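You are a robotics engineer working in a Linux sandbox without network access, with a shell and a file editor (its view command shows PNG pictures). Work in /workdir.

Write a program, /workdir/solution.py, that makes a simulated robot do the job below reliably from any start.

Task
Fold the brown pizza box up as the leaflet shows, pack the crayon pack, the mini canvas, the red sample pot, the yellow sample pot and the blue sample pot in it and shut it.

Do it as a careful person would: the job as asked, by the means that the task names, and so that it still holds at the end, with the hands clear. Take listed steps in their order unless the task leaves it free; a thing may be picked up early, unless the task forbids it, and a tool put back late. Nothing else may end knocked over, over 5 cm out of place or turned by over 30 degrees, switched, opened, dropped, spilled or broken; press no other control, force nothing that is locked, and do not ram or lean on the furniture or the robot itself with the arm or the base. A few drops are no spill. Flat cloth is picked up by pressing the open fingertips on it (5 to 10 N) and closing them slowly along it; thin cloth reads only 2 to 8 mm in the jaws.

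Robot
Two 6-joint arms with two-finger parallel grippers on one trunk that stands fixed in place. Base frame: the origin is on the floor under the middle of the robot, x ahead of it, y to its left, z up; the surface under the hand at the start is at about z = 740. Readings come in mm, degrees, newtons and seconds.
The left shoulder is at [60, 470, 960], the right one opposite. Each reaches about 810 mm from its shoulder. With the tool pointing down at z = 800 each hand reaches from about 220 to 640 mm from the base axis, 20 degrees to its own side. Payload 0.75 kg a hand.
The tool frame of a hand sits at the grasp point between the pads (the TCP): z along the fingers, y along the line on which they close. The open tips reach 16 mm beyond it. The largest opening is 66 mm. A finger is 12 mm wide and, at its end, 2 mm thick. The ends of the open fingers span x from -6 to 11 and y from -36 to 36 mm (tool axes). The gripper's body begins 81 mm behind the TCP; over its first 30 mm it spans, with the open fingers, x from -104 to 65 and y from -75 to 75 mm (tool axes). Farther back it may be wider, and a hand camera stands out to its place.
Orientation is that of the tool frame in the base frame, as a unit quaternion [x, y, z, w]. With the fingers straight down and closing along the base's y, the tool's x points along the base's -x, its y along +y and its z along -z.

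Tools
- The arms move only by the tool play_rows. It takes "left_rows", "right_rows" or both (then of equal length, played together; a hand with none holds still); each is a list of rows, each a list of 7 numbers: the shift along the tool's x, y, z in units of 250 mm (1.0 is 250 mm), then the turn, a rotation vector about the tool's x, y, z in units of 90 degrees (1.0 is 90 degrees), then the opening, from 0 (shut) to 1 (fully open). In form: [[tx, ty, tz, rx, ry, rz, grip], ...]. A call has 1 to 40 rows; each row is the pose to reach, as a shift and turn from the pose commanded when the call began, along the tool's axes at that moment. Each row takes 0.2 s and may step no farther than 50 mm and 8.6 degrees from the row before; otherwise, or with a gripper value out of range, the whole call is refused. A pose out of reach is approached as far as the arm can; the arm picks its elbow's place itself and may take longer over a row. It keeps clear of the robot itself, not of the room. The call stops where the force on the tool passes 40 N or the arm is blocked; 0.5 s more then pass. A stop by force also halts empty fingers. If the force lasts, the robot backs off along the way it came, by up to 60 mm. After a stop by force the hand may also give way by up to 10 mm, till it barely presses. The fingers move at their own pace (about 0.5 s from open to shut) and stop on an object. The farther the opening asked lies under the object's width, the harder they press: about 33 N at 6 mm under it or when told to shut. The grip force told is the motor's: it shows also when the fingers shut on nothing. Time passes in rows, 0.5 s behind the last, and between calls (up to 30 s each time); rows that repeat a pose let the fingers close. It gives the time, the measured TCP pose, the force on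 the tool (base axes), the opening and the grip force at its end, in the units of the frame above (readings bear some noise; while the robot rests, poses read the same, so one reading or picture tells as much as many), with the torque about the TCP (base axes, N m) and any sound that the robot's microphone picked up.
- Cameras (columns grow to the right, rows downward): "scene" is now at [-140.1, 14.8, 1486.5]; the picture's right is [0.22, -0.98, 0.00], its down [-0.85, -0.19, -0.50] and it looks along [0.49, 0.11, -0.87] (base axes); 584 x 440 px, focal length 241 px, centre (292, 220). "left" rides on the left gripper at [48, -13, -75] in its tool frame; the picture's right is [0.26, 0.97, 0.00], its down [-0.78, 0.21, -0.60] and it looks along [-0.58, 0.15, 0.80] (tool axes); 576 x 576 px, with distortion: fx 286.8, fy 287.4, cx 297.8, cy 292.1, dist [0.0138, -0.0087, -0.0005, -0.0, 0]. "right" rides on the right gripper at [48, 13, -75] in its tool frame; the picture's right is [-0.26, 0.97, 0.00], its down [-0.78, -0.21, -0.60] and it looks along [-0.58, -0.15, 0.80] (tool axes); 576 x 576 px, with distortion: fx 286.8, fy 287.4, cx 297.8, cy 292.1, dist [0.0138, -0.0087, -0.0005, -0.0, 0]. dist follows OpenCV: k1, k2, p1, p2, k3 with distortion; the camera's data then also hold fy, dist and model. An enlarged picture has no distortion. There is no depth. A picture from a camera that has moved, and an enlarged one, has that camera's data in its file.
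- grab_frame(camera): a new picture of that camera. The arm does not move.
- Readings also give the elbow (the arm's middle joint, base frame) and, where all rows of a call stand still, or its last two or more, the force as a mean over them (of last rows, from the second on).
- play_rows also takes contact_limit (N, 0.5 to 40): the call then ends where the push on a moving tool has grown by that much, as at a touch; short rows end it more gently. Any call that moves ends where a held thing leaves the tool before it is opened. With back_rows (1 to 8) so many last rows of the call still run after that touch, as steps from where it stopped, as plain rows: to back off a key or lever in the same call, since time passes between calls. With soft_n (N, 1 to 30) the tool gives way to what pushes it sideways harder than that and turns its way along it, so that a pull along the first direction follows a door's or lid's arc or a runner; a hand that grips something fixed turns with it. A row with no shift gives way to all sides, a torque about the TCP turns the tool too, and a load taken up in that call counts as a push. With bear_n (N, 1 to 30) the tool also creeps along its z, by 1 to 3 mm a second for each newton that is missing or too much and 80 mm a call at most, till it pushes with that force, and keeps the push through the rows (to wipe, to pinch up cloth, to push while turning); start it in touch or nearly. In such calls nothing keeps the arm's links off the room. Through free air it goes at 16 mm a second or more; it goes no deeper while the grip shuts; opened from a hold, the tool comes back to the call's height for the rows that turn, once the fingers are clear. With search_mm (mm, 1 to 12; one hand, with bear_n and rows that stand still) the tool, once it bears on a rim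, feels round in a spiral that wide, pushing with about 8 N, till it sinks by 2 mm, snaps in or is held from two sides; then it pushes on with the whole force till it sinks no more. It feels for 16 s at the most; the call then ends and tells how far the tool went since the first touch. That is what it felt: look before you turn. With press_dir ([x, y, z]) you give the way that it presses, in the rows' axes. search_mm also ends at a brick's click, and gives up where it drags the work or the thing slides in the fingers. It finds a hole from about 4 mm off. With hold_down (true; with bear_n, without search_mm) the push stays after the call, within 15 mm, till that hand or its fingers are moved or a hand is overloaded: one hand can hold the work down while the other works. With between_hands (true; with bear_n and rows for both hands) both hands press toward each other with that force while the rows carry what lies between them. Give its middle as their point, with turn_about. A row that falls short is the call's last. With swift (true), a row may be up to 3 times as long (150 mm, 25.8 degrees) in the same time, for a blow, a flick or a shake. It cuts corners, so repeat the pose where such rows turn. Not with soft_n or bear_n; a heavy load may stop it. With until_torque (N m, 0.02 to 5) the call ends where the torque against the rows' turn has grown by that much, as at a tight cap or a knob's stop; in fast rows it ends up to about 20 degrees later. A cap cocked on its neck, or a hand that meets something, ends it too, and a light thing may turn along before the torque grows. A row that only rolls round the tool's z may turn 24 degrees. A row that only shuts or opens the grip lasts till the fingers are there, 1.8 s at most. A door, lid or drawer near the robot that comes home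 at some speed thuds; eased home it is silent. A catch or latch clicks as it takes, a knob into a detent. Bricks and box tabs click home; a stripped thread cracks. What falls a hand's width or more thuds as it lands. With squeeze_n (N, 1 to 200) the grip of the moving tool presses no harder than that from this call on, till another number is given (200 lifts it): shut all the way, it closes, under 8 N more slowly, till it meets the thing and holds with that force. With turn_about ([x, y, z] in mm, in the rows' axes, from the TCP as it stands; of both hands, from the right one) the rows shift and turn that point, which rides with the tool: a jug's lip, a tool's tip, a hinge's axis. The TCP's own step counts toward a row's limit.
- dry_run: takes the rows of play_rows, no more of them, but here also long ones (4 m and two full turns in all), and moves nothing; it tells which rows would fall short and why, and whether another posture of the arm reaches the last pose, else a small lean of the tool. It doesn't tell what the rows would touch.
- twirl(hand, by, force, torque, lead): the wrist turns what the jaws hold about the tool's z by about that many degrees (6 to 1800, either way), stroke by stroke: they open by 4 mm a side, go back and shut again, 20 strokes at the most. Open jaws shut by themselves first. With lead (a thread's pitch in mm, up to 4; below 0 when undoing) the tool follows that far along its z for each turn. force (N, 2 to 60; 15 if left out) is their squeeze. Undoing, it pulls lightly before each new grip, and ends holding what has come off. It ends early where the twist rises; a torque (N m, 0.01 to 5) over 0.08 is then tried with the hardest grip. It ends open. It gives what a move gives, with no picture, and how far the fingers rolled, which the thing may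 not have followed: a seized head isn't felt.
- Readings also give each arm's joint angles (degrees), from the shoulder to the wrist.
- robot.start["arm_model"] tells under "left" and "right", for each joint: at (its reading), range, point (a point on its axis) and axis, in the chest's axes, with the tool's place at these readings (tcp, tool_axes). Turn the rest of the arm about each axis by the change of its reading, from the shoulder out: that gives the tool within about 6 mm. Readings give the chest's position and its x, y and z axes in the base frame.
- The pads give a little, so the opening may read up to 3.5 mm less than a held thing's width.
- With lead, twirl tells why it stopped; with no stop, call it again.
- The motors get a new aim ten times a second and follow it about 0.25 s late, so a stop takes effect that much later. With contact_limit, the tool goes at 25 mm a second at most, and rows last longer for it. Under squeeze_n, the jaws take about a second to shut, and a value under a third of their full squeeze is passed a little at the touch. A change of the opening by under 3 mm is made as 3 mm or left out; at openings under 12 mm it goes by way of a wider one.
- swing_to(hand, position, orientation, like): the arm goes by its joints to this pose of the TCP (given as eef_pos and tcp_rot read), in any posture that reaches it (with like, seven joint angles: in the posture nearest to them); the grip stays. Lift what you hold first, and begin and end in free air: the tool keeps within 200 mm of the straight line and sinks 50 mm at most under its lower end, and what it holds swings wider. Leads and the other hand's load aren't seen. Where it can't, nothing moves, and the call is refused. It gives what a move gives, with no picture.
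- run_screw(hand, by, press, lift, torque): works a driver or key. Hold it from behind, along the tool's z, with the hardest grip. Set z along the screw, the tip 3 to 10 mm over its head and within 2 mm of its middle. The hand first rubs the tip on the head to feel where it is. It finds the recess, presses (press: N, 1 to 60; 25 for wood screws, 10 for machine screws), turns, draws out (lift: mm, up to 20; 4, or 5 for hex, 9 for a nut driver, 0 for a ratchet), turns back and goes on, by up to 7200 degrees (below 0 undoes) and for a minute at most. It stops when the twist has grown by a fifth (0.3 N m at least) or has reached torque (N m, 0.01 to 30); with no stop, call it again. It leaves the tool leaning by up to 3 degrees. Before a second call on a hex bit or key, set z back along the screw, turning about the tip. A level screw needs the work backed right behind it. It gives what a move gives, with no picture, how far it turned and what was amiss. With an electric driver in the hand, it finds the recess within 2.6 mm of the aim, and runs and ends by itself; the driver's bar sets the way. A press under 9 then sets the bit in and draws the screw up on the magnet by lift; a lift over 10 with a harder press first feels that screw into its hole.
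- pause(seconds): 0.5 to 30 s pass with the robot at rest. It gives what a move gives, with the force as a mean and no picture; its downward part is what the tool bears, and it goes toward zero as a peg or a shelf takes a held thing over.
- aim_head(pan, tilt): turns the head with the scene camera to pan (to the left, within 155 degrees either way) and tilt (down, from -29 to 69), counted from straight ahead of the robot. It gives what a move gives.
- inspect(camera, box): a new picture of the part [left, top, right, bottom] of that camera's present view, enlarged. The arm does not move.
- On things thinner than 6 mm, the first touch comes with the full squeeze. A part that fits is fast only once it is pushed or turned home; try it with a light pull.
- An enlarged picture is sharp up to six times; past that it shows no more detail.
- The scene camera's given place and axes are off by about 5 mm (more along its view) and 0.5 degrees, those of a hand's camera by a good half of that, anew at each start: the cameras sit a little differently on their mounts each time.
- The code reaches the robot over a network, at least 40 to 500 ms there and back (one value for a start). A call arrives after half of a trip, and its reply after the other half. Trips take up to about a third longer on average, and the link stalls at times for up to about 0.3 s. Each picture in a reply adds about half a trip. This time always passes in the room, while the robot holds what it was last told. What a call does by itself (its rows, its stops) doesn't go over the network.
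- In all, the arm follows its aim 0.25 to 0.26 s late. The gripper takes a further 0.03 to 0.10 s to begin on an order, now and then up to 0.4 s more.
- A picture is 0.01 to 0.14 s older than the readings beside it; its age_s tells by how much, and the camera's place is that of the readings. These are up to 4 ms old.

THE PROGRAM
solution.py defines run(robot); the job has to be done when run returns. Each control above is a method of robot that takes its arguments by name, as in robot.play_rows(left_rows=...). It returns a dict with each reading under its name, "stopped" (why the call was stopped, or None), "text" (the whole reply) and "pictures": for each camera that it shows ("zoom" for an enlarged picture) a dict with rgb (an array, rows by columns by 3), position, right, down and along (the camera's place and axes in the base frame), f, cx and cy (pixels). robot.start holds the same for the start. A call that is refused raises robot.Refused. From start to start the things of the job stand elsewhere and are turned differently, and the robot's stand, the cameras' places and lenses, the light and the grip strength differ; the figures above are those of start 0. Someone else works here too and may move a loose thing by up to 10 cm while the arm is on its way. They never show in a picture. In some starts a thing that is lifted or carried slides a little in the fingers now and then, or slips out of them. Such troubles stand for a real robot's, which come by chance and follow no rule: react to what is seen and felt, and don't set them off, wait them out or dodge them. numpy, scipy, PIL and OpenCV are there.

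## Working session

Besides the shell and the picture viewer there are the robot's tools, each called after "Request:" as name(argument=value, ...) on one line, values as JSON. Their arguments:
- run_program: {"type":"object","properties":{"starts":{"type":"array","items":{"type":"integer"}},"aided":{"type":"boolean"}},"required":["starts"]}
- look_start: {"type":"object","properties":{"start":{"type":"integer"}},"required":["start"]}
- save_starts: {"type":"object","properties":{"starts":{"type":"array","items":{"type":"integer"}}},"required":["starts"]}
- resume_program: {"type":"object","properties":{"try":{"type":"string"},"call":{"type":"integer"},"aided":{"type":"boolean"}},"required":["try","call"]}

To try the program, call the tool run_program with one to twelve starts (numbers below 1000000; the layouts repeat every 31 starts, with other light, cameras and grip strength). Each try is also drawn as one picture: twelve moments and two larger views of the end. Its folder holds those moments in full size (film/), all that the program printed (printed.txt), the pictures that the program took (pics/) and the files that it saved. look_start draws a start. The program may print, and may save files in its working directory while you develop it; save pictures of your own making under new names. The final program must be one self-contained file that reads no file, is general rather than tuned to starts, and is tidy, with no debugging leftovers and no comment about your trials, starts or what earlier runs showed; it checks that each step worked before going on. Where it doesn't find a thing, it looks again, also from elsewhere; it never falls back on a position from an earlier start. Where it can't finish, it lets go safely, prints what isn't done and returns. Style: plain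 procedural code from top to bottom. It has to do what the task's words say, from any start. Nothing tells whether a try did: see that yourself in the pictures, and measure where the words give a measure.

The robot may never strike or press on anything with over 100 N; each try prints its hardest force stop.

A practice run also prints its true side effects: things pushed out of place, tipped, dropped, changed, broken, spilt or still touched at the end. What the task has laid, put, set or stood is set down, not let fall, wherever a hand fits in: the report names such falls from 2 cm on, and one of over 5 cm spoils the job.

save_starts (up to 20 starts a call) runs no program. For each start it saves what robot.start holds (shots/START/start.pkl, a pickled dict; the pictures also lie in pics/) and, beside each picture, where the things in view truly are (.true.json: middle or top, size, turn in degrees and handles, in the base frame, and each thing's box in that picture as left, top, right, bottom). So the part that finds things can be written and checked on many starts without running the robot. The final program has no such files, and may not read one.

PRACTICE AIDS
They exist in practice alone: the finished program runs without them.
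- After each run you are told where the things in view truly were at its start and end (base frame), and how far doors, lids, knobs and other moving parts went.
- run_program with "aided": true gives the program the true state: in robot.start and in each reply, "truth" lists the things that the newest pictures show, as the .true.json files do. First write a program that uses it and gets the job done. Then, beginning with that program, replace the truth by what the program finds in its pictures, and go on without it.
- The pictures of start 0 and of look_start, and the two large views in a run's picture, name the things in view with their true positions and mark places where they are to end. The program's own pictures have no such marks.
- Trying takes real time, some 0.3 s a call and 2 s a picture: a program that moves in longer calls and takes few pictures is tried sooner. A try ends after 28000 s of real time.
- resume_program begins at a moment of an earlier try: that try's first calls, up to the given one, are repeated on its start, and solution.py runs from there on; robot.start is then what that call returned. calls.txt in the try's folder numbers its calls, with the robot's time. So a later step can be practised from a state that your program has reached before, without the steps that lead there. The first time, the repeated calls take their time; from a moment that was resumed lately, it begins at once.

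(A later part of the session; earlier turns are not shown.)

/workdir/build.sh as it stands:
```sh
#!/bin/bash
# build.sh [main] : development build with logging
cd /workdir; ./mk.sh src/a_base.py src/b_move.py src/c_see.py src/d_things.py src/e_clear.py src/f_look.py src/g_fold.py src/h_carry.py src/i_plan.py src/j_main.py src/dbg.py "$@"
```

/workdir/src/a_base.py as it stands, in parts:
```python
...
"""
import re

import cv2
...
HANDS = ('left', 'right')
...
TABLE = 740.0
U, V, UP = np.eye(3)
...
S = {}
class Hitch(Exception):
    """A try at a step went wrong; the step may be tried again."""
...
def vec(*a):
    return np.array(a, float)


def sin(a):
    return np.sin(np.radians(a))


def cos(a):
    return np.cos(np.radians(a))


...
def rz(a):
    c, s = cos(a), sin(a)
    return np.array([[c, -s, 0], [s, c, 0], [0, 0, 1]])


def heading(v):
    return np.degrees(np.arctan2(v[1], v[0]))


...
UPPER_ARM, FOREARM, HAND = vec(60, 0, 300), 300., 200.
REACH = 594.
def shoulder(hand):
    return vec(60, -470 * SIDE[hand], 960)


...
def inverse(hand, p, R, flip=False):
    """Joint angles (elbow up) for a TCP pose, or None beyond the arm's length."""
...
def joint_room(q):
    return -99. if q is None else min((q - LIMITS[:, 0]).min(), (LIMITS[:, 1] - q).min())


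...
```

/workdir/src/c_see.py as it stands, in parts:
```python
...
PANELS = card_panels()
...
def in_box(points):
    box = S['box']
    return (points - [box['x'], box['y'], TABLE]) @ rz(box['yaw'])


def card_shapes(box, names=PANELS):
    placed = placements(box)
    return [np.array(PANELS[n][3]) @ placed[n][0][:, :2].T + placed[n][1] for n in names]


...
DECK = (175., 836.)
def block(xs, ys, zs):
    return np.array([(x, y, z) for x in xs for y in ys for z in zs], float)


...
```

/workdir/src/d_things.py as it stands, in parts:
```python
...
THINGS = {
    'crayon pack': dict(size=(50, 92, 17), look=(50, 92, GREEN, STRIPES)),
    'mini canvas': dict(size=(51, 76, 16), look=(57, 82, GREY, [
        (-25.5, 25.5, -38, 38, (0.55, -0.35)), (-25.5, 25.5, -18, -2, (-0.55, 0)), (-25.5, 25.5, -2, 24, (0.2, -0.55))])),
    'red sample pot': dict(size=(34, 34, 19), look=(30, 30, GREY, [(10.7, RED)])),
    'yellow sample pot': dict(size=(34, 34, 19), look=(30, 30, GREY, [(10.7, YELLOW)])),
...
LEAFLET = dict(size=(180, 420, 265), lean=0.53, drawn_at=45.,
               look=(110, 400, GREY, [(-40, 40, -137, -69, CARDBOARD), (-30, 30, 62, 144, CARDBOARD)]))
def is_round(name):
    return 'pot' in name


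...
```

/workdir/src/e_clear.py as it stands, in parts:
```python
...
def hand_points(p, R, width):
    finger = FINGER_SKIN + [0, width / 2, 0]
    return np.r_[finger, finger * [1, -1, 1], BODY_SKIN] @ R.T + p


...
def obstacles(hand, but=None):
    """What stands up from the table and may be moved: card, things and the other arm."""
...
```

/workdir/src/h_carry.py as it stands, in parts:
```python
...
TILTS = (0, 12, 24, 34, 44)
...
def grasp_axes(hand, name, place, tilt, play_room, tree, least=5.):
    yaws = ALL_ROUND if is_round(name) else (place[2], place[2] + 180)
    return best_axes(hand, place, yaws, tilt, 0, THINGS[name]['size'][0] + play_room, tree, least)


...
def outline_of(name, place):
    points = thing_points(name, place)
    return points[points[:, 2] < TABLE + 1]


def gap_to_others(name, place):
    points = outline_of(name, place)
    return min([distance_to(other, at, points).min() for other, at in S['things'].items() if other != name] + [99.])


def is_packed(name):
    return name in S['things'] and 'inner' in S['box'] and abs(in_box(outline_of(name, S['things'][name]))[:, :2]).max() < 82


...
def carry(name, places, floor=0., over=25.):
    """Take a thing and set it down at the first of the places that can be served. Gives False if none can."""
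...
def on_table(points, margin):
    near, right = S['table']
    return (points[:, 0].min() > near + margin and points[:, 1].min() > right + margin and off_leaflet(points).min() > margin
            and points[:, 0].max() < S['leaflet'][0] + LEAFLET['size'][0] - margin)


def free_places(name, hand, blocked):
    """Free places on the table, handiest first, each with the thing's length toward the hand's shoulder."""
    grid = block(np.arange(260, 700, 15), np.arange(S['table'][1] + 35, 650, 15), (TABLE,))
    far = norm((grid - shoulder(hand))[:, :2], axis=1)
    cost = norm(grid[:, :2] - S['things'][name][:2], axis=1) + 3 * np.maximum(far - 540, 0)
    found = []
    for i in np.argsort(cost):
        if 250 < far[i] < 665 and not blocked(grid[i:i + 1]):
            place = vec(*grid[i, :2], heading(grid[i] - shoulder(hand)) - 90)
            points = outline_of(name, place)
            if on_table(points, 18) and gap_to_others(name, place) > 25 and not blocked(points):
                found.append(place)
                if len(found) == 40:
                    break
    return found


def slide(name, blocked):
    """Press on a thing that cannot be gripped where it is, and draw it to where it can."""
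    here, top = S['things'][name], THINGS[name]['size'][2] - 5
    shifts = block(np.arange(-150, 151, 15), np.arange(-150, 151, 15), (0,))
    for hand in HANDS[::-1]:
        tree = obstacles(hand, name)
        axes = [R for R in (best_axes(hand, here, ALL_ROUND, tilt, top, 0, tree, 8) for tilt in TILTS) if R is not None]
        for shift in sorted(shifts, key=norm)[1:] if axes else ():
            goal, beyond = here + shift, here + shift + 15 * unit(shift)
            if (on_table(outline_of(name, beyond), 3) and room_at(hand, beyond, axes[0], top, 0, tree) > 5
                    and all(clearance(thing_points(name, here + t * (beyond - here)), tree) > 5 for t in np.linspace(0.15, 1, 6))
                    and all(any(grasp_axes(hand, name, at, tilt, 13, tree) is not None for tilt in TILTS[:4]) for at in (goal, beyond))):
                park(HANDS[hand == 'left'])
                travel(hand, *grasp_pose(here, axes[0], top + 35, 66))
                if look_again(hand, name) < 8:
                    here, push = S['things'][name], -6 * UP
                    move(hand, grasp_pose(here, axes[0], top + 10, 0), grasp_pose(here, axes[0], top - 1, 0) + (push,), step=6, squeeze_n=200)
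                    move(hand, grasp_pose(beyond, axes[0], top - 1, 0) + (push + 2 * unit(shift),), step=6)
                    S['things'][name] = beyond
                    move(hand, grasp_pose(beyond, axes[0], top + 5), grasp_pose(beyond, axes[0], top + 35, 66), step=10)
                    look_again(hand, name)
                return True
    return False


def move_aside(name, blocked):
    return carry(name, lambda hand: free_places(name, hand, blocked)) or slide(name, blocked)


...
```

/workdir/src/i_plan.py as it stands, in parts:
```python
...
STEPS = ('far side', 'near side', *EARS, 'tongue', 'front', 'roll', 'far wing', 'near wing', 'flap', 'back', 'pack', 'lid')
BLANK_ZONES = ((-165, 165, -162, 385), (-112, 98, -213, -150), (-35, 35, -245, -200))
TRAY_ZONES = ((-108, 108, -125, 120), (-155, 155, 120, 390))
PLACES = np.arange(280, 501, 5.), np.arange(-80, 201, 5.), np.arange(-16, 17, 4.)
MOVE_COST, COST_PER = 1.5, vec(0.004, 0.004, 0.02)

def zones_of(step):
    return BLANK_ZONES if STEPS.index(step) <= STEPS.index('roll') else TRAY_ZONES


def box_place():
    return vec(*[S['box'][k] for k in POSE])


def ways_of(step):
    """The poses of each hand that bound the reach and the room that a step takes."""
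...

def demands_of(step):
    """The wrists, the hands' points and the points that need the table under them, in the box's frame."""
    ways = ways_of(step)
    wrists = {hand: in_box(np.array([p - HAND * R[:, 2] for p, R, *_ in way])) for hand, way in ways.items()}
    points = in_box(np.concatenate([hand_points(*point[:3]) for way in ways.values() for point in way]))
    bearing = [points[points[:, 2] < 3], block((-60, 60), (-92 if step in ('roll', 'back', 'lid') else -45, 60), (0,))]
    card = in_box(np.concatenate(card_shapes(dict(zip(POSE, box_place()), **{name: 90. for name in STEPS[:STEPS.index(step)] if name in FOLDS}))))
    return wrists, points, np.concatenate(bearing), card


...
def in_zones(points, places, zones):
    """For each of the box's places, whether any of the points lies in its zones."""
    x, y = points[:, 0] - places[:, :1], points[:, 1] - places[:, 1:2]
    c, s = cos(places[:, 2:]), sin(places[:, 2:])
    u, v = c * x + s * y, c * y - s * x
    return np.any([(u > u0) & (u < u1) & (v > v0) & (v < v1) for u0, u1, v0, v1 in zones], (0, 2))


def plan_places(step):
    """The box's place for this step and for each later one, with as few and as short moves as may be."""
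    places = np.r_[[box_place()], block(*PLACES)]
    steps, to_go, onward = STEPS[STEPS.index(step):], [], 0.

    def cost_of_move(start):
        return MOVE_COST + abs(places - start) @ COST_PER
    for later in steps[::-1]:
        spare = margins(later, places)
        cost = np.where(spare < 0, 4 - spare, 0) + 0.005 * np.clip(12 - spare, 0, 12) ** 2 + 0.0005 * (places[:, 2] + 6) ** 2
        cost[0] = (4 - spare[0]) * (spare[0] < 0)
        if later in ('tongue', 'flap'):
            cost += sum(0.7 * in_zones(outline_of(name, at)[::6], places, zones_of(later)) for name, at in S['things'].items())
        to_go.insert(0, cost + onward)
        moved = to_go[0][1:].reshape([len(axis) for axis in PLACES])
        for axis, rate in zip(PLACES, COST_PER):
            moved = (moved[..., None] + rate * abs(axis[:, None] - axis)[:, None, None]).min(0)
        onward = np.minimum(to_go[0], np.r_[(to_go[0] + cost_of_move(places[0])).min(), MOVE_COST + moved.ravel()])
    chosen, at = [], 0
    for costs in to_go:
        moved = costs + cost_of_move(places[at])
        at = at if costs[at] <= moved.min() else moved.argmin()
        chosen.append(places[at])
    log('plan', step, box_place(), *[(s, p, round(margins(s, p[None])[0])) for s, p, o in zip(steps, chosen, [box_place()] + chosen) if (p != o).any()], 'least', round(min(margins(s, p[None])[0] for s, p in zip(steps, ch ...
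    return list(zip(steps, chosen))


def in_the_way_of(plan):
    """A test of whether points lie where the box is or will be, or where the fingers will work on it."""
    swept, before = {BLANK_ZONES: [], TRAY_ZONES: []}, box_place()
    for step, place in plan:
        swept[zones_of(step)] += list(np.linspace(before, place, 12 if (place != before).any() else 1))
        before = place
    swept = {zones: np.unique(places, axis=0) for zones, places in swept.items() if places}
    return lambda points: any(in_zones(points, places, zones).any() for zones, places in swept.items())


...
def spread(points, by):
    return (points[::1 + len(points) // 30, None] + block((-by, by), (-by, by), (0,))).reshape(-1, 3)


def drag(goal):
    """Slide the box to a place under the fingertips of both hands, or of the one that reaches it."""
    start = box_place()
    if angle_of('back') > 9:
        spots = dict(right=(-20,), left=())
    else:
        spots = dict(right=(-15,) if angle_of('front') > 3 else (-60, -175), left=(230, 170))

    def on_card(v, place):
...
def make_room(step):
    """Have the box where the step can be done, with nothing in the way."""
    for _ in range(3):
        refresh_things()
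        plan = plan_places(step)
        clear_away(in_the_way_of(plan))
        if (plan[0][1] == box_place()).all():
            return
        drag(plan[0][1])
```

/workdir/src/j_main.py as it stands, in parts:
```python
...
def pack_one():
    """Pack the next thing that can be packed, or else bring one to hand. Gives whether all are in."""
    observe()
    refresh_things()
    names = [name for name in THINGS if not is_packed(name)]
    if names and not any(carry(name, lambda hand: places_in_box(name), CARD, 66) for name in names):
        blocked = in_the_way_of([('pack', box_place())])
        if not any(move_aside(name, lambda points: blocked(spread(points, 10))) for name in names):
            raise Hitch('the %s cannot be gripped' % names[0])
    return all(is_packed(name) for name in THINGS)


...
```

View /workdir/pics/a.png

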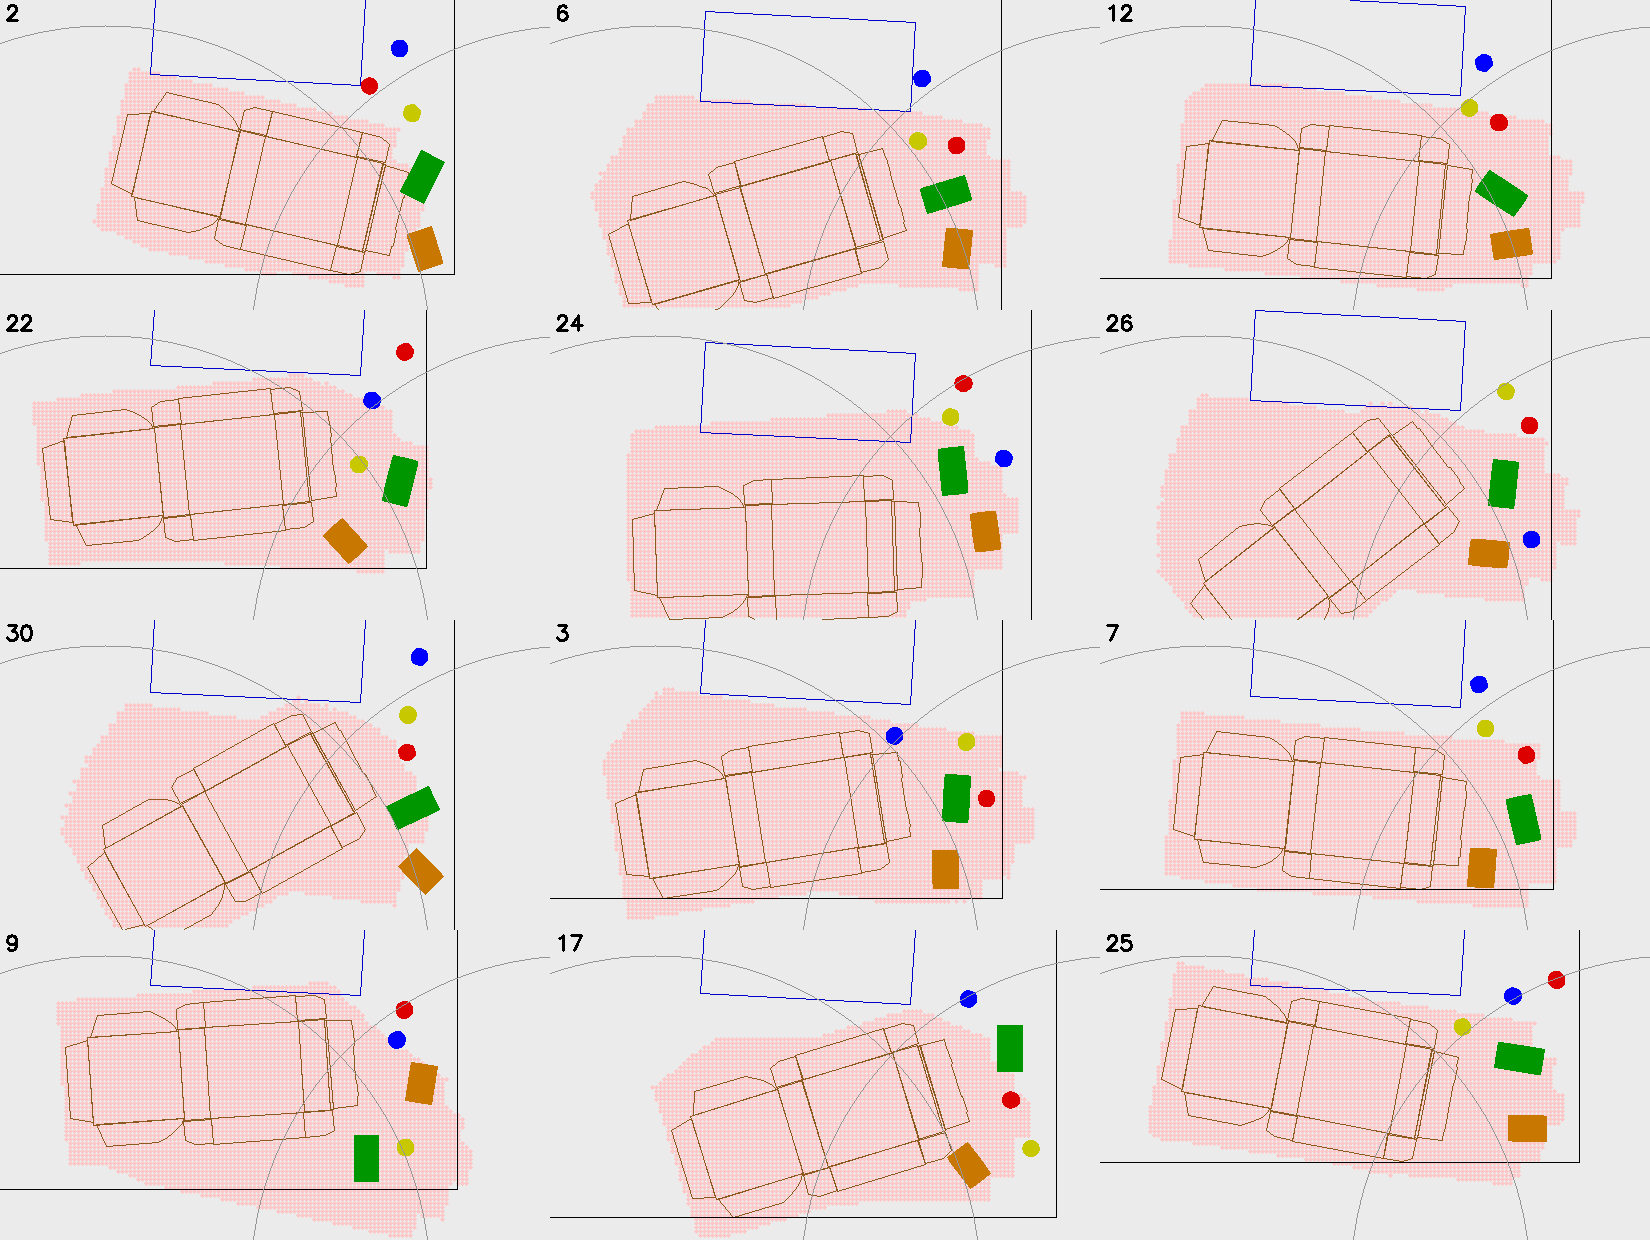

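```bash
cd /workdir; python3 - <<'EOF'
p='src/i_plan.py'; s=open(p).read()
old=s[s.index("BLANK_ZONES = "):s.index("PLACES = ")]
s=s.replace(old,'')
old=s[s.index("def zones_of(step):"):s.index("def box_place():")]
s=s.replace(old,'')
old=s[s.index("def demands_of(step):"):s.index("def plan_places(step):")]
new='''def card_before(step):
    """The card's panels in the box's frame as they stand when a step begins."""
    done = STEPS[:STEPS.index(step)]
    box = {name: 90. for name in done + ('top', 'inner') * ('roll' in done) if name in PANELS}
    box.update({name: 45. for name, last in (('front', 'front'), ('back', 'back')) if last in done and 'roll' not in done[-1:] and name in box})
    if 'roll' in done:
        box['front'] = 90.
    return [shape - TABLE * UP for shape in card_shapes(dict(box, x=0., y=0., yaw=0.))]


def footprint(shapes):
    """The distance from the shapes, on a grid in the box's frame with 2 mm cells."""
    mask = np.ones((500, 500), np.uint8)
    for shape in shapes:
        cv2.fillConvexPoly(mask, cv2.convexHull(np.round(shape[:, 1::-1] / 2 + 250).astype(np.int32)), 0)
    return 2 * cv2.distanceTransform(mask, cv2.DIST_L2, 5)


@functools.lru_cache(None)
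def demands_of(step):
    """What a step takes, in the box's frame: the places of the wrists, of the hands and of the card, the points
    that need the table under them, and the footprints of the card and of all that comes low over the table."""
    ways, card = ways_of(step), card_before(step)
    wrists = {hand: in_box(np.array([p - HAND * R[:, 2] for p, R, *_ in way])) for hand, way in ways.items()}
    hands = [in_box(hand_points(*point[:3])) for way in ways.values() for point in way]
    low = [points[points[:, 2] < 26] for points in hands if points[:, 2].min() < 26]
    hands = np.concatenate(hands)
    bearing = np.r_[hands[hands[:, 2] < 3], block((-60, 60), (-92 if step in ('roll', 'back', 'lid') else -45, 60), (0,))]
    return dict(wrists=wrists, hands=hands, card=np.concatenate(card), bearing=bearing, sliding=footprint(card), working=footprint(card + low))


def margins(step, places):
    """How much a step has to spare, in reach and in room, with the box at each of these places."""
    need, facing, result = demands_of(step), rz(S['leaflet'][2])[:, 0], np.zeros(len(places))
    for yaw in np.unique(places[:, 2]):
        Q, at = rz(yaw), places[places[:, 2] == yaw] * [1, 1, 0] + TABLE * UP
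        spare = [REACH - norm(at[:, None] + wrist @ Q.T - shoulder(hand), axis=2).max(1) for hand, wrist in need['wrists'].items()]
        solid = np.r_[need['hands'], need['card']] @ Q.T
        solid = solid[solid[:, 2] < LEAFLET['size'][2]]
        spare.append((vec(*S['leaflet'][:2], TABLE) - at) @ facing - (solid @ facing - LEAFLET['lean'] * solid[:, 2]).max() - 5)
        spare.append(at[:, 0] + (need['hands'][need['hands'][:, 2] < DECK[1] - TABLE + 10] @ Q[0]).min() - DECK[0])
        spare += [at[:, k] + (need['bearing'] @ Q[k]).min() - S['table'][k] - 4 for k in (0, 1)]
        result[places[:, 2] == yaw] = np.min(spare, 0)
    return result


def joints_allow(step):
    return all(joint_room(inverse(hand, p, R)) > 6 for hand, way in ways_of(step).items() for p, R, *_ in way)


def distance_from(distances, places, points):
    """How far each point lies from a footprint, for each of the box's places."""
    x, y = points[:, 0] - places[:, :1], points[:, 1] - places[:, 1:2]
    c, s = cos(places[:, 2:]), sin(places[:, 2:])
    u, v = np.clip(np.round([c * x + s * y, c * y - s * x]) // 2 + 250, 0, 499).astype(int)
    return distances[u, v]


'''
s=s.replace(old,new)
s=s.replace("""        cost[0] = (4 - spare[0]) * (spare[0] < 0)
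        if later in ('tongue', 'flap'):
            cost += sum(0.7 * in_zones(outline_of(name, at)[::6], places, zones_of(later)) for name, at in S['things'].items())
""","""        cost[0] = (4 - spare[0]) * (spare[0] < 0) + 9 * (not joints_allow(later))
        cost += 0.15 * (distance_from(demands_of(later)['working'], places, loose) < 30).sum(1)
        cost += 0.01 * np.maximum(0, S['table'][1] + 70 - places[:, 1] - demands_of(later)['card'][:, 1].min())
""")
s=s.replace("""    steps, to_go, onward = STEPS[STEPS.index(step):], [], 0.
""","""    steps, to_go, onward = STEPS[STEPS.index(step):], [], 0.
    loose = np.reshape([at for name, at in S['things'].items() if not is_packed(name)], (-1, 3))
""")
old=s[s.index("def in_the_way_of(plan):"):s.index("def drag(goal):")]
new='''def room_left_by(plan):
    """A function that gives how far points lie from where the box will slide and the fingers will work on it."""
    areas, before = [], box_place()
    for step, place in plan:
        areas.append((demands_of(step)['working'], place[None]))
        if (place != before).any():
            areas.append((demands_of(step)['sliding'], np.linspace(before, place, 12)))
        before = place
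    return lambda points: np.min([distance_from(distances, places, points).min(0) for distances, places in areas], 0)


def clear_away(plan):
    """Move the things that are in the way of the plan's first step aside."""
    now, later = room_left_by(plan[:1]), room_left_by(plan)
    for _ in range(12):
        names = [name for name in THINGS if not is_packed(name) and now(outline_of(name, S['things'][name])).min() < 6]
        if not names:
            return
        others = sorted((name for name in THINGS if name not in names and not is_packed(name)),
                        key=lambda name: norm(S['things'][name][:2] - S['things'][names[0]][:2]))
        if not any(move_aside(name, now, later) for name in names + others[:1]):
            break
    raise Hitch('things stay in the way of the box')


'''
s=s.replace(old,new)
s=s.replace("clear_away(in_the_way_of(plan))","clear_away(plan)")
s=s.replace("""    box.update({name: 45. for name, last in (('front', 'front'), ('back', 'back')) if last in done and 'roll' not in done[-1:] and name in box})
    if 'roll' in done:
        box['front'] = 90.
""","""    box.update({name: 40. for name in ('front', 'back') if name in done[-2:] and 'roll' not in done[-1:]})
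""")
open(p,'w').write(s)

p='src/a_base.py'; s=open(p).read()
s=s.replace("import re\n","import functools\nimport re\n"); open(p,'w').write(s)

p='src/h_carry.py'; s=open(p).read()
old=s[s.index("def free_places(name, hand, blocked):"):s.index("def slide(name, blocked):")]
new='''def free_places(name, hand, now, later):
    """Places on the table that are out of the way now, and first those that stay so and are handy."""
    grid = block(np.arange(250, 700, 12), np.arange(S['table'][1] + 30, 650, 12), (TABLE,))
    far = norm((grid - shoulder(hand))[:, :2], axis=1)
    half = THINGS[name]['size'][0] / 2
    cost = norm(grid[:, :2] - S['things'][name][:2], axis=1) + 3 * np.maximum(far - 540, 0) + 300 * (later(grid) < half + 22)
    cost[(far < 250) | (far > 665) | (now(grid) < half + 12)] = np.inf
    found = []
    for i in np.argsort(cost)[:np.isfinite(cost).sum()]:
        for extra in (0,) if is_round(name) else (0, -35, 35):
            place = vec(*grid[i, :2], heading(grid[i] - shoulder(hand)) - 90 + extra)
            points = outline_of(name, place)
            if on_table(points, 12) and gap_to_others(name, place) > 22 and now(points).min() > 12:
                found.append((cost[i] + abs(extra) + 300 * (later(points).min() < 12), place))
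        if len(found) > 80:
            break
    return [place for _, place in sorted(found, key=lambda pair: pair[0])]


'''
s=s.replace(old,new)
s=s.replace("def slide(name, blocked):","def slide(name):")
s=s.replace('''def move_aside(name, blocked):
    return carry(name, lambda hand: free_places(name, hand, blocked)) or slide(name, blocked)''','''def can_grip(name):
    return any(grasp_axes(hand, name, S['things'][name], tilt, 13, obstacles(hand, name)) is not None for hand in HANDS[::-1] for tilt in TILTS)


def move_aside(name, now, later):
    return carry(name, lambda hand: free_places(name, hand, now, later)) if can_grip(name) else slide(name)''')
open(p,'w').write(s)
p='src/j_main.py'; s=open(p).read()
s=s.replace('''        blocked = in_the_way_of([('pack', box_place())])
        if not any(move_aside(name, lambda points: blocked(spread(points, 10))) for name in names):''','''        room = room_left_by([('lid', box_place())])
        if not any(move_aside(name, room, room) for name in names):''')
open(p,'w').write(s)
EOF
./build.sh; (python3 dev/p3.py $(seq 0 2 30) > /tmp/a.txt 2>&1 &  python3 dev/p3.py $(seq 1 2 29) > /tmp/b.txt 2>&1; wait); cat /tmp/a.txt /tmp/b.txt | uniq | grep -v "^Not\|^GAVE" | cut -c1-250
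```

```text
0 cpu 18 min 16.7 drags 2 takes 9 {}
2 cpu 24 min 18.7 drags 2 takes 12 {}
4 cpu 20 min 14.5 drags 2 takes 5 {}
6 cpu 29 min 17.1 drags 2 takes 8 {('pack', 'right', 'slide'): array([-11.,  57.,  17.])}
8 cpu 26 min 15.5 drags 2 takes 7 {}
10 cpu 20 min 15.9 drags 2 takes 7 {}
HITCH pack the mini canvas cannot be gripped
12 cpu 36 min 15.9 drags 2 takes 7 {('front', 'left', 'carry'): array([125., -11.,  14.])}
14 cpu 23 min 15.0 drags 2 takes 5 {}
16 cpu 27 min 16.8 drags 4 takes 6 {}
18 cpu 22 min 16.4 drags 2 takes 8 {}
20 cpu 23 min 15.7 drags 2 takes 6 {}
22 cpu 37 min 20.8 drags 7 takes 10 {}
24 cpu 30 min 18.0 drags 5 takes 6 {}
26 cpu 29 min 16.5 drags 3 takes 6 {}
HITCH pack the yellow sample pot cannot be gripped
28 cpu 45 min 19.0 drags 7 takes 9 {('far wing', 'right', 'pin'): array([83.,  8.,  3.]), ('near wing', 'right', 'lift_off'): array([83.,  8.,  3.])}
30 cpu 26 min 16.9 drags 2 takes 8 {}
1 cpu 16 min 14.2 drags 1 takes 5 {}
3 cpu 19 min 16.4 drags 2 takes 7 {}
5 cpu 25 min 17.4 drags 3 takes 7 {}
7 cpu 27 min 16.5 drags 2 takes 8 {}
9 cpu 27 min 16.3 drags 2 takes 8 {}
HITCH far side the right arm cannot follow its way
11 cpu 7 min 1.1 drags 0 takes 1 {}
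13 cpu 28 min 16.8 drags 3 takes 7 {}
15 cpu 19 min 15.1 drags 2 takes 5 {}
17 cpu 26 min 15.9 drags 2 takes 7 {}
19 cpu 23 min 15.5 drags 2 takes 6 {}
21 cpu 22 min 15.5 drags 2 takes 6 {}
23 cpu 27 min 17.0 drags 2 takes 8 {}
25 cpu 30 min 17.3 drags 5 takes 7 {}
27 cpu 22 min 14.6 drags 2 takes 5 {}
29 cpu 27 min 15.9 drags 2 takes 6 {}
```

Request:
run_program(starts=[1], aided=true)

```text
start 1: the program ran to its end; ended at 1303 s after 575 calls; force stops 0; side effects: none; picture: runs/072_start1/film.png
truly, at the start (base frame, mm): brown pizza box middle [380.0, 59.0, 741.0], turned -8.0 degrees; crayon pack middle [418.0, -220.0, 748.0], turned -6.0 degrees; brown pizza box inside top [380.0, 60.0, 742.0], turned -8.0 degrees; mini canvas middle [317.0, -277.0, 748.0], turned -21.0 degrees; red sample pot middle [566.0, -125.0, 749.0], turned -114.0 degrees; yellow sample pot middle [537.0, -236.0, 749.0], turned -144.0 degrees; blue sample pot middle [608.0, -263.0, 749.0], turned -45.0 degrees; brown pizza box front wall middle [362.0, -61.0, 741.0], turned to -0.0 degrees (shut 90.0, open 0.0); brown pizza box left side middle [264.0, 76.0, 741.0], turned to -0.0 degrees (shut 90.0, open 0.0); brown pizza box wall top middle [358.0, -89.0, 741.0], turned to -0.0 degrees (shut 90.0, open 0.0); brown pizza box left front ear middle [246.0, -44.0, 741.0], turned to -0.0 degrees (shut 90.0, open 0.0); brown pizza box right side middle [495.0, 42.0, 741.0], turned to 0.0 degrees (shut 90.0, open 0.0); brown pizza box inner wall middle [354.0, -116.0, 741.0], turned to -0.0 degrees (shut 90.0, open 0.0); brown pizza box back wall middle [397.0, 178.0, 741.0], turned to -0.0 degrees (shut 90.0, open 0.0); brown pizza box right front ear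 middle [477.0, -78.0, 741.0], turned to -0.0 degrees (shut 90.0, open 0.0); brown pizza box left back ear middle [282.0, 195.0, 741.0], turned to 0.0 degrees (shut 90.0, open 0.0)
truly, at the end (base frame, mm): brown pizza box middle [388.0, -57.0, 741.0], turned -8.0 degrees; crayon pack middle [618.0, -184.0, 748.0], turned -63.0 degrees; brown pizza box inside top [388.0, -56.0, 742.0], turned -8.0 degrees; mini canvas middle [278.0, -289.0, 748.0], turned -88.0 degrees; red sample pot middle [566.0, -125.0, 749.0], turned -114.0 degrees; yellow sample pot middle [537.0, -236.0, 749.0], turned -144.0 degrees; blue sample pot middle [608.0, -263.0, 749.0], turned -45.0 degrees; brown pizza box right front ear middle [439.0, -159.0, 770.0], turned to 87.7 degrees (shut 90.0, open 0.0); brown pizza box left front ear middle [311.0, -140.0, 770.0], turned to 88.2 degrees (shut 90.0, open 0.0); brown pizza box right side middle [481.0, -71.0, 767.0], turned to 83.1 degrees (shut 90.0, open 0.0); brown pizza box front wall middle [371.0, -177.0, 741.0], turned to 0.0 degrees (shut 90.0, open 0.0); brown pizza box left side middle [295.0, -44.0, 767.0], turned to 83.8 degrees (shut 90.0, open 0.0); brown pizza box wall top middle [366.0, -205.0, 741.0], turned to -0.0 degrees (shut 90.0, open 0.0); brown pizza box inner wall middle [362.0, -232.0, 741.0], turned to -0.0 degrees (shut 90.0, open 0.0); brown pizza box right back ear middle [467.0, 24.0, 770.0], turned to 90.7 degrees (shut 90.0, open 0.0); brown pizza box left back ear middle [336.0, 44.0, 770.0], turned to 88.6 degrees (shut 90.0, open 0.0)
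truly, parts that move: brown pizza box front wall turns from 90 (shut) to 0 (open) degrees: -0 at the start, -0 to 0.9 on the way, 0 at the end; brown pizza box left side turns from 90 (shut) to 0 (open) degrees: -0 at the start, -0 to 145.3 on the way, 83.8 at the end; brown pizza box wall top turns from 90 (shut) to 0 (open) degrees: -0 at the start, -0 to -0 on the way, -0 at the end; brown pizza box left front ear turns from 90 (shut) to 0 (open) degrees: -0 at the start, -15.9 to 154.2 on the way, 88.2 at the end; brown pizza box right side turns from 90 (shut) to 0 (open) degrees: 0 at the start, 0 to 147.3 on the way, 83.1 at the end; brown pizza box inner wall turns from 90 (shut) to 0 (open) degrees: -0 at the start, -0 to -0 on the way, -0 at the end; brown pizza box back wall turns from 90 (shut) to 0 (open) degrees: -0 at the start, -1.3 to 0.3 on the way, 0 at the end; brown pizza box right front ear turns from 90 (shut) to 0 (open) degrees: -0 at the start, -22 to 154.9 on the way, 87.7 at the end
Not done: the front wall does not come up
```

```bash
cd /workdir; grep -v "spot scene" runs/072_start1/log.txt | cut -c1-220 | head -150
```

```text
#6 4s leaflet 0.89
#6 4s room (217.6 -336.0) [635.8 74.6 -1.0]
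#8 16s view left 224 214
#10 20s view left 150 110
#12 28s view left 247 244
#14 33s view left 222 208
#16 39s view left 243 214
#18 43s view left 186 166
#20 47s view left 316 286
#22 53s view left 187 154
#25 64s view right 394 346
#27 71s view right 184 138
#29 76s view right 199 191
#31 80s view right 394 338
#33 86s view right 192 168
#35 95s view right 225 176
#37 98s view right 270 266
#39 102s view right 253 205
#41 107s calibrated 0.29 0.92 {x=381.6 y=63.2 yaw=-7.5} {left=[-0.9 -0.2 0.4 0.1 0.3 0.6] right=[2.1 0.3 -0.6 -3.5 -2.3 -1.5]} {scene=[0.1 -1.0 -0.8 -1.8 -0.4 5.3] left=[-0.3 0.1 0.0 -1.1 -0.0 5.8] right=[-0.1 0.1 0.1 4.
#42 107s leaflet 0.9
#42 107s room (224.6 -328.0) [640.4 92.0 0.0]
#44 107s plan far side [381.6 63.2 -7.5] (far wing [380.0 -40.0 -8.0] 11) least 7
#44 107s STEP far side
#46 122s   see [381.5 63.1 -7.6] share 0.92  [1.5 4.1 0.4] {}
#47 126s   pin r err [0.9 0.5 2.9] tipz 1.97 F [-0.8 0.8 21.9] g 0.0
#48 126s   see [382.5 64.5 -7.5] share 0.93  [2.5 4.5 0.5] {}
#52 135s feel far side [-2.6 2.1] [-0.3 2.3] [0.3 2.2]
#61 153s   see [379.5 64.9 -5.9] share 0.92  [3.5 3.9 1.1] {far side=(3.8 5.1)}
#62 153s plan far side [379.5 64.9 -5.9] (far wing [375.0 -35.0 -4.0] 13) least 4
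#62 153s STEP far side
#63 153s   see [378.6 64.9 -6.0] share 0.91  [2.6 3.9 1.0] {}
#67 165s feel far side [-2.1 2.0] [-0.4 2.2] [-0.1 2.1]
#76 183s   see [377.2 64.9 -5.4] share 0.7  [2.2 3.9 0.6] {far side=(86.7 85.2) far front ear=(0.0 -7.0) far back ear=(0.0 -7.0)}
#77 183s plan near side [377.2 64.9 -5.4] (far wing [375.0 -35.0 -4.0] 13) least 1
#77 183s STEP near side
#78 183s   see [377.0 64.8 -5.4] share 0.87  [2.0 3.8 0.6] {far front ear=(0.0 -7.0) far back ear=(0.0 -7.0)}
#83 197s feel near side [-6.6 -2.1] [0.4 -2.6] [2.3 -2.8] [2.5 -3.0]
#92 215s   see [383.8 61.9 -8.2] share 0.91  [1.8 3.9 0.8] {near side=(10.0 14.7) far front ear=(0.0 -6.9) far back ear=(0.0 -7.0)}
#93 215s plan near side [383.8 61.9 -8.2] (far wing [385.0 -45.0 -8.0] 13) least 10
#93 215s STEP near side
#94 215s   see [384.2 61.9 -8.1] share 0.97  [2.2 3.9 0.9] {near side=(9.5 14.7) far front ear=(0.0 -6.9) far back ear=(0.0 -7.0)}
#101 230s feel near side [-6.4 1.4] [3.1 1.6] [6.4 1.7] [7.4 1.3] [8.3 1.2] [8.4 1.3]
#110 248s   see [388.8 60.5 -10.0] share 0.99  [2.8 4.5 1.0] {near side=(84.1 85.0) far front ear=(0.0 -6.9) far back ear=(0.0 -7.0)}
#111 248s plan far back ear [388.8 60.5 -10.0] (far wing [385.0 -45.0 -8.0] 13) least 13
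#111 248s STEP far back ear
#112 248s   see [388.5 60.6 -10.0] share 0.99  [2.5 4.6 1.0] {far front ear=(0.0 -6.9) far back ear=(0.0 -7.0)}
#127 284s   see [387.3 61.1 -9.5] share 0.96  [2.3 4.1 0.5] {far front ear=(0.0 -6.9) far back ear=(44.1 44.4)}
#128 284s plan far back ear [387.3 61.1 -9.5] (far wing [385.0 -45.0 -8.0] 13) least 13
#128 284s STEP far back ear
#129 284s   see [387.1 61.1 -9.5] share 0.98  [2.1 4.1 0.5] {far front ear=(0.0 -6.9)}
#144 316s   see [392.4 59.0 -13.1] share 0.04  [-21.6 15.0 15.9] {far side=(87.3 72.8) far front ear=(0.0 -6.9) far back ear=(7.7 63.4)}
#144 316s   see [407.0 56.0 -20.5] share 0.1 stray [-7.0 12.0 8.5] {far side=(86.8 72.8) far front ear=(0.0 -6.9) far back ear=(27.7 63.4)}
#144 316s   see [416.4 49.2 -28.5] share 0.72 stray [2.4 5.2 0.5] {far side=(85.3 72.8) far front ear=(0.0 -6.9) far back ear=(58.6 63.4)}
#145 316s plan far back ear [416.4 49.2 -28.5] (far back ear [395.0 -45.0 -4.0] 17) least 11
#150 340s spot right crayon pack 0.9 [424.3 -215.8] -5.0
#153 347s take crayon pack right height -0.64 width 49.0 tilt 24.0 to [622.0 -178.0 -62.5]
#157 358s   put r err [0.7 2.3 1.8] tipz 7.3 F [-1.5 -0.6 -0.8] g 49.0
#161 362s spot right crayon pack 0.89 [623.8 -175.2] 298.2
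#164 368s spot right mini canvas 0.87 [324.5 -274.0] 341.1
#167 375s take mini canvas right height -0.14 width 50.5 tilt 0.0 to [286.0 -286.0 -85.8]
#171 383s   put r err [-1.0 -0.3 0.7] tipz 5.1 F [0.1 -0.7 0.7] g 50.5
#175 387s spot right mini canvas 0.88 [286.6 -286.6] 274.3
#180 400s   see [416.0 48.6 -28.5] share 0.95  [2.0 4.6 0.5] {far side=(85.0 72.8) far front ear=(0.0 -6.9)}
#184 412s   see [386.9 -27.3 -13.9] share 0.93  [3.9 4.7 1.1] {far side=(84.0 72.8) far front ear=(0.0 -6.9)}
#184 412s dragged (right left) [416.0 48.6 -28.5] [395.0 -45.0 -4.0] [386.9 -27.3 -13.9]
#185 412s plan far back ear [386.9 -27.3 -13.9] (far back ear [385.0 -45.0 -8.0] 14) least 13
#192 434s   see [386.8 -27.2 -13.9] share 0.93  [3.8 4.8 1.1] {far side=(82.5 72.8) far front ear=(0.0 -6.9)}
#196 443s   see [385.0 -40.8 -10.0] share 0.94  [4.0 4.2 1.0] {far side=(81.0 72.8) far front ear=(0.0 -6.9)}
#196 443s dragged (right left) [386.8 -27.2 -13.9] [385.0 -45.0 -8.0] [385.0 -40.8 -10.0]
#197 443s plan far back ear [385.0 -40.8 -10.0] (far wing [385.0 -45.0 -8.0] 13) least 11
#197 443s STEP far back ear
#202 460s   see [385.1 -40.9 -10.0] share 0.98  [4.1 4.1 1.0] {far side=(78.2 72.8) far front ear=(0.0 -6.9)}
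#203 464s   pin r err [1.0 -0.1 3.3] tipz 2.4 F [-2.1 -4.4 23.3] g 0.0
#204 464s   see [386.2 -39.4 -9.9] share 0.99  [4.2 4.6 1.1] {far front ear=(0.0 -6.9)}
#215 486s   STOP stopped in row 4 (left hand): the held thing left the tool; the commanded pose is now the measured one
#221 495s   see [389.5 -42.6 -13.6] share 0.71  [3.5 4.4 0.4] {far side=(76.6 85.5) far front ear=(0.0 -6.8) far back ear=(54.7 50.2)}
#222 495s plan far back ear [389.5 -42.6 -13.6] (far back ear [385.0 -45.0 -8.0] 14) least 13
#229 519s   see [389.1 -43.4 -13.6] share 0.92  [4.1 4.6 0.4] {far side=(77.2 85.4) far front ear=(0.0 -6.8)}
#233 527s   see [386.7 -44.3 -11.4] share 0.91  [3.7 4.7 0.6] {far side=(78.0 85.4) far front ear=(0.0 -6.8)}
#233 527s dragged (right left) [389.1 -43.4 -13.6] [385.0 -45.0 -8.0] [386.7 -44.3 -11.4]
#234 527s plan far back ear [386.7 -44.3 -11.4] (far back ear [385.0 -45.0 -8.0] 14) least 13
#241 550s   see [386.6 -44.3 -11.4] share 0.91  [3.6 4.7 0.6] {far side=(78.7 85.4) far front ear=(0.0 -6.8)}
#245 558s   see [385.9 -44.1 -10.0] share 0.91  [3.9 3.9 1.0] {far side=(79.6 85.3) far front ear=(0.0 -6.8)}
#245 558s dragged (right left) [386.6 -44.3 -11.4] [385.0 -45.0 -8.0] [385.9 -44.1 -10.0]
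#246 558s plan far back ear [385.9 -44.1 -10.0] (far back ear [385.0 -45.0 -8.0] 14) least 13
#253 580s   see [385.9 -44.1 -10.0] share 0.93  [3.9 3.9 1.0] {far front ear=(0.0 -6.8)}
#257 587s   see [384.8 -44.7 -9.0] share 0.95  [3.8 4.3 1.0] {far front ear=(0.0 -6.8)}
#257 587s dragged (right left) [385.9 -44.1 -10.0] [385.0 -45.0 -8.0] [384.8 -44.7 -9.0]
#257 587s STEP far back ear
#262 600s   see [384.8 -44.6 -9.0] share 0.99  [3.8 4.4 1.0] {far front ear=(0.0 -6.8)}
#263 604s   pin r err [1.4 0.4 2.7] tipz 1.77 F [0.4 0.8 21.8] g 0.0
#264 604s   see [386.3 -42.9 -9.0] share 0.98  [4.3 4.1 1.0] {far front ear=(0.0 -6.8)}
#279 633s   see [397.8 -46.8 -15.4] share 0.72  [3.8 5.2 0.6] {far side=(87.3 69.3) far front ear=(0.0 -6.8) far back ear=(117.0 91.2)}
#280 633s plan near back ear [397.8 -46.8 -15.4] (tongue [390.0 -50.0 -8.0] 11) least 11
#280 633s STEP near back ear
#281 633s   see [397.7 -47.0 -15.5] share 0.84  [3.7 5.0 0.5] {far side=(87.6 69.3) far front ear=(0.0 -6.8) far back ear=(116.9 91.2)}
#296 663s   see [397.4 -46.9 -15.2] share 0.86  [3.4 4.1 0.8] {near back ear=(46.2 44.1) far side=(87.7 69.4) far front ear=(0.0 -6.8) far back ear=(116.6 91.1)}
#297 663s plan near back ear [397.4 -46.9 -15.2] (tongue [390.0 -50.0 -8.0] 11) least 11
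#297 663s STEP near back ear
#298 663s   see [397.2 -46.9 -15.3] share 0.88  [3.2 4.1 0.7] {far side=(87.8 69.4) far front ear=(0.0 -6.8) far back ear=(116.5 91.1)}
#313 693s   see [397.1 -46.8 -15.2] share 0.86  [4.1 4.2 0.8] {near back ear=(90.7 89.0) far side=(88.0 69.4) far front ear=(0.0 -6.8) far back ear=(116.1 91.0)}
#314 693s plan far front ear [397.1 -46.8 -15.2] (tongue [390.0 -50.0 -8.0] 11) least 11
#314 693s STEP far front ear
#319 709s   see [397.1 -47.5 -15.2] share 0.86  [4.1 4.5 0.8] {far side=(87.8 69.4) far front ear=(0.0 -6.8) far back ear=(116.1 91.0)}
#320 713s   pin l err [-1.0 -1.1 3.2] tipz 2.2 F [-1.6 2.1 20.9] g 0.0
#321 713s   see [397.8 -48.4 -15.2] share 0.87  [3.8 4.6 0.8] {far side=(87.7 69.4) far front ear=(0.0 -6.8) far back ear=(116.1 91.0)}
#336 742s   see [397.7 -48.3 -15.2] share 0.96  [3.7 4.7 0.8] {far front ear=(93.6 88.1) far back ear=(115.9 91.0)}
#337 742s plan near front ear [397.7 -48.3 -15.2] (tongue [390.0 -50.0 -8.0] 11) least 11
#337 742s STEP near front ear
#338 742s   see [397.6 -48.3 -15.2] share 0.99  [3.6 4.7 0.8] {far back ear=(115.9 91.0)}
#353 774s   see [398.0 -47.6 -15.3] share 0.97  [4.0 4.4 0.7] {near front ear=(86.0 88.6) far back ear=(115.9 90.9)}
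#354 774s plan tongue [398.0 -47.6 -15.3] (tongue [390.0 -50.0 -8.0] 11) least 11
#361 797s   see [396.5 -47.2 -15.3] share 0.97  [3.5 4.8 0.7] {far back ear=(115.6 90.9)}
#365 806s   see [393.2 -49.6 -11.7] share 0.98  [4.2 4.4 1.3] {far back ear=(115.1 90.9)}
#365 806s dragged (right left) [396.5 -47.2 -15.3] [390.0 -50.0 -8.0] [393.2 -49.6 -11.7]
#366 806s plan tongue [393.2 -49.6 -11.7] (tongue [390.0 -50.0 -8.0] 11) least 11
#373 828s   see [393.2 -49.6 -11.7] share 0.97  [4.2 4.4 1.3] {far back ear=(114.9 90.8)}
#377 836s   see [391.1 -50.1 -10.1] share 0.97  [4.1 4.9 0.9] {far back ear=(114.7 90.8)}
#377 836s dragged (right left) [393.2 -49.6 -11.7] [390.0 -50.0 -8.0] [391.1 -50.1 -10.1]
#378 836s plan tongue [391.1 -50.1 -10.1] (tongue [390.0 -50.0 -8.0] 11) least 11
#385 858s   see [391.1 -50.1 -10.1] share 0.97  [4.1 4.9 0.9] {far back ear=(114.2 90.8)}
#389 865s   see [390.4 -49.9 -9.4] share 0.96  [3.4 4.1 0.6] {far back ear=(114.0 90.8)}
#389 865s dragged (right left) [391.1 -50.1 -10.1] [390.0 -50.0 -8.0] [390.4 -49.9 -9.4]
#389 865s STEP tongue
#394 876s   see [390.4 -49.9 -9.3] share 0.99  [3.4 4.1 0.7] {far back ear=(114.0 90.8)}
#395 880s   >> left hand out of reach, approached as far as the arm can: row 15 (row 15: joint 2 at its end (1 is at the shoulder); short by 8.0 mm and 1.0 degrees)
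#397 882s HITCH tongue out of reach
#399 885s   see [390.5 -50.7 -9.3] share 0.99  [3.5 4.3 0.7] {far back ear=(114.0 90.8)}
#400 885s plan tongue [390.5 -50.7 -9.3] (tongue [390.0 -50.0 -8.0] 11) least 11
#405 903s   see [390.5 -50.7 -9.3] share 0.96  [3.5 4.3 0.7] {far back ear=(113.7 90.8)}
#409 910s   see [390.1 -50.1 -8.8] share 0.97  [4.1 4.9 1.2] {far back ear=(113.4 90.8)}
#409 910s dragged (right left) [390.5 -50.7 -9.3] [390.0 -50.0 -8.0] [390.1 -50.1 -8.8]
#410 910s plan tongue [390.1 -50.1 -8.8] (tongue [390.0 -50.0 -8.0] 11) least 11
#417 932s   see [390.1 -50.1 -8.8] share 0.97  [4.1 4.9 1.2] {far back ear=(112.9 90.8)}
#421 940s   see [390.1 -49.7 -8.4] share 0.96  [4.1 4.3 0.6] {far back ear=(112.5 90.8)}
#421 940s dragged (right left) [390.1 -50.1 -8.8] [390.0 -50.0 -8.0] [390.1 -49.7 -8.4]
#422 940s plan tongue [390.1 -49.7 -8.4] (tongue [390.0 -50.0 -8.0] 11) least 11
#429 963s   see [390.1 -49.7 -8.4] share 0.96  [4.1 4.3 0.6] {far back ear=(112.1 90.8)}
#433 970s   see [390.1 -49.8 -8.4] share 0.96  [4.1 4.2 0.6] {far back ear=(111.7 90.8)}
#433 970s dragged (right left) [390.1 -49.7 -8.4] [390.0 -50.0 -8.0] [390.1 -49.8 -8.4]
#433 970s STEP tongue
#438 982s   see [390.1 -49.8 -8.4] share 0.98  [4.1 4.2 0.6] {far back ear=(111.7 90.8)}
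#439 986s   >> left hand out of reach, approached as far as the arm can: row 15 (row 15: joint 2 at its end (1 is at the shoulder); short by 8.0 mm and 1.0 degrees)
#441 987s HITCH tongue out of reach
#443 990s   see [391.0 -51.8 -8.3] share 0.99  [4.0 4.2 0.7] {far back ear=(111.7 90.8)}
#444 990s plan tongue [391.0 -51.8 -8.3] (tongue [390.0 -50.0 -8.0] 11) least 11
#449 1007s   see [391.0 -51.8 -8.3] share 0.97  [4.0 4.2 0.7] {far back ear=(111.4 90.8)}
#453 1015s   see [390.4 -50.6 -8.0] share 0.97  [3.4 4.4 1.0] {far back ear=(111.0 90.8)}
#453 1015s dragged (right left) [391.0 -51.8 -8.3] [390.0 -50.0 -8.0] [390.4 -50.6 -8.0]
#454 1015s plan tongue [390.4 -50.6 -8.0] (tongue [390.0 -50.0 -8.0] 11) least 11
```

```bash
cd /workdir; sed -n '108,128p' runs/072_start1/calls.txt | cut -c1-150; grep -n "def ear" -A32 dev/f*.py | head -80
```

```text
108 247.9 s inspect
109 248.0 s grab_frame
110 249.2 s inspect
111 252.9 s inspect
112 259.8 s play_rows
113 262.4 s play_rows
114 264.2 s play_rows
115 265.6 s play_rows
116 267.2 s play_rows
117 268.8 s play_rows
118 270.1 s play_rows
119 271.9 s play_rows
120 273.5 s play_rows
121 275.2 s play_rows
122 276.6 s play_rows
123 280.2 s pause
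124 284.0 s play_rows
125 284.2 s inspect
126 284.3 s grab_frame
127 285.8 s inspect
128 289.7 s inspect
dev/f1.py:39:def ear(h,su,sv,s,skew=22,end=22):
dev/f1.py-40-    O=B(91*su,92.2*sv); a=Bd(-su,0); b=Bd(0,-sv)
dev/f1.py-41-    R=frame(-UP*cos(skew)+b*sin(skew),s*a)
dev/f1.py-42-    def outer(x,y,g,z=13): return tip(O+x*a+y*b+z*UP,R,-s,g)
dev/f1.py-43-    def inner(x,y,g,z=13): return tip(O+x*a+y*b+z*UP,R,s,g)
dev/f1.py-44-    jump(h,*outer(-27,-45,66,75)); move(h,outer(-27,-45,66,70),outer(-27,-45,66))
dev/f1.py-45-    for w in(outer(0,-47,66),outer(18,-43,60),outer(33,-30,55),outer(42,-10,30),outer(42,-10,0),inner(42,-10,60),inner(42,12,49),inner(32,30,36),inner(end,40,end+1.5)):
dev/f1.py-46-        move(h,w,step=8); ang()
dev/f1.py-47-    st(h); call('pause',seconds=3); zoom(O,250)
dev/f1.py-48-    move(h,inner(32,30,40),inner(42,12,50),inner(42,-12,55),inner(42,-12,55,75),step=12); look()
```

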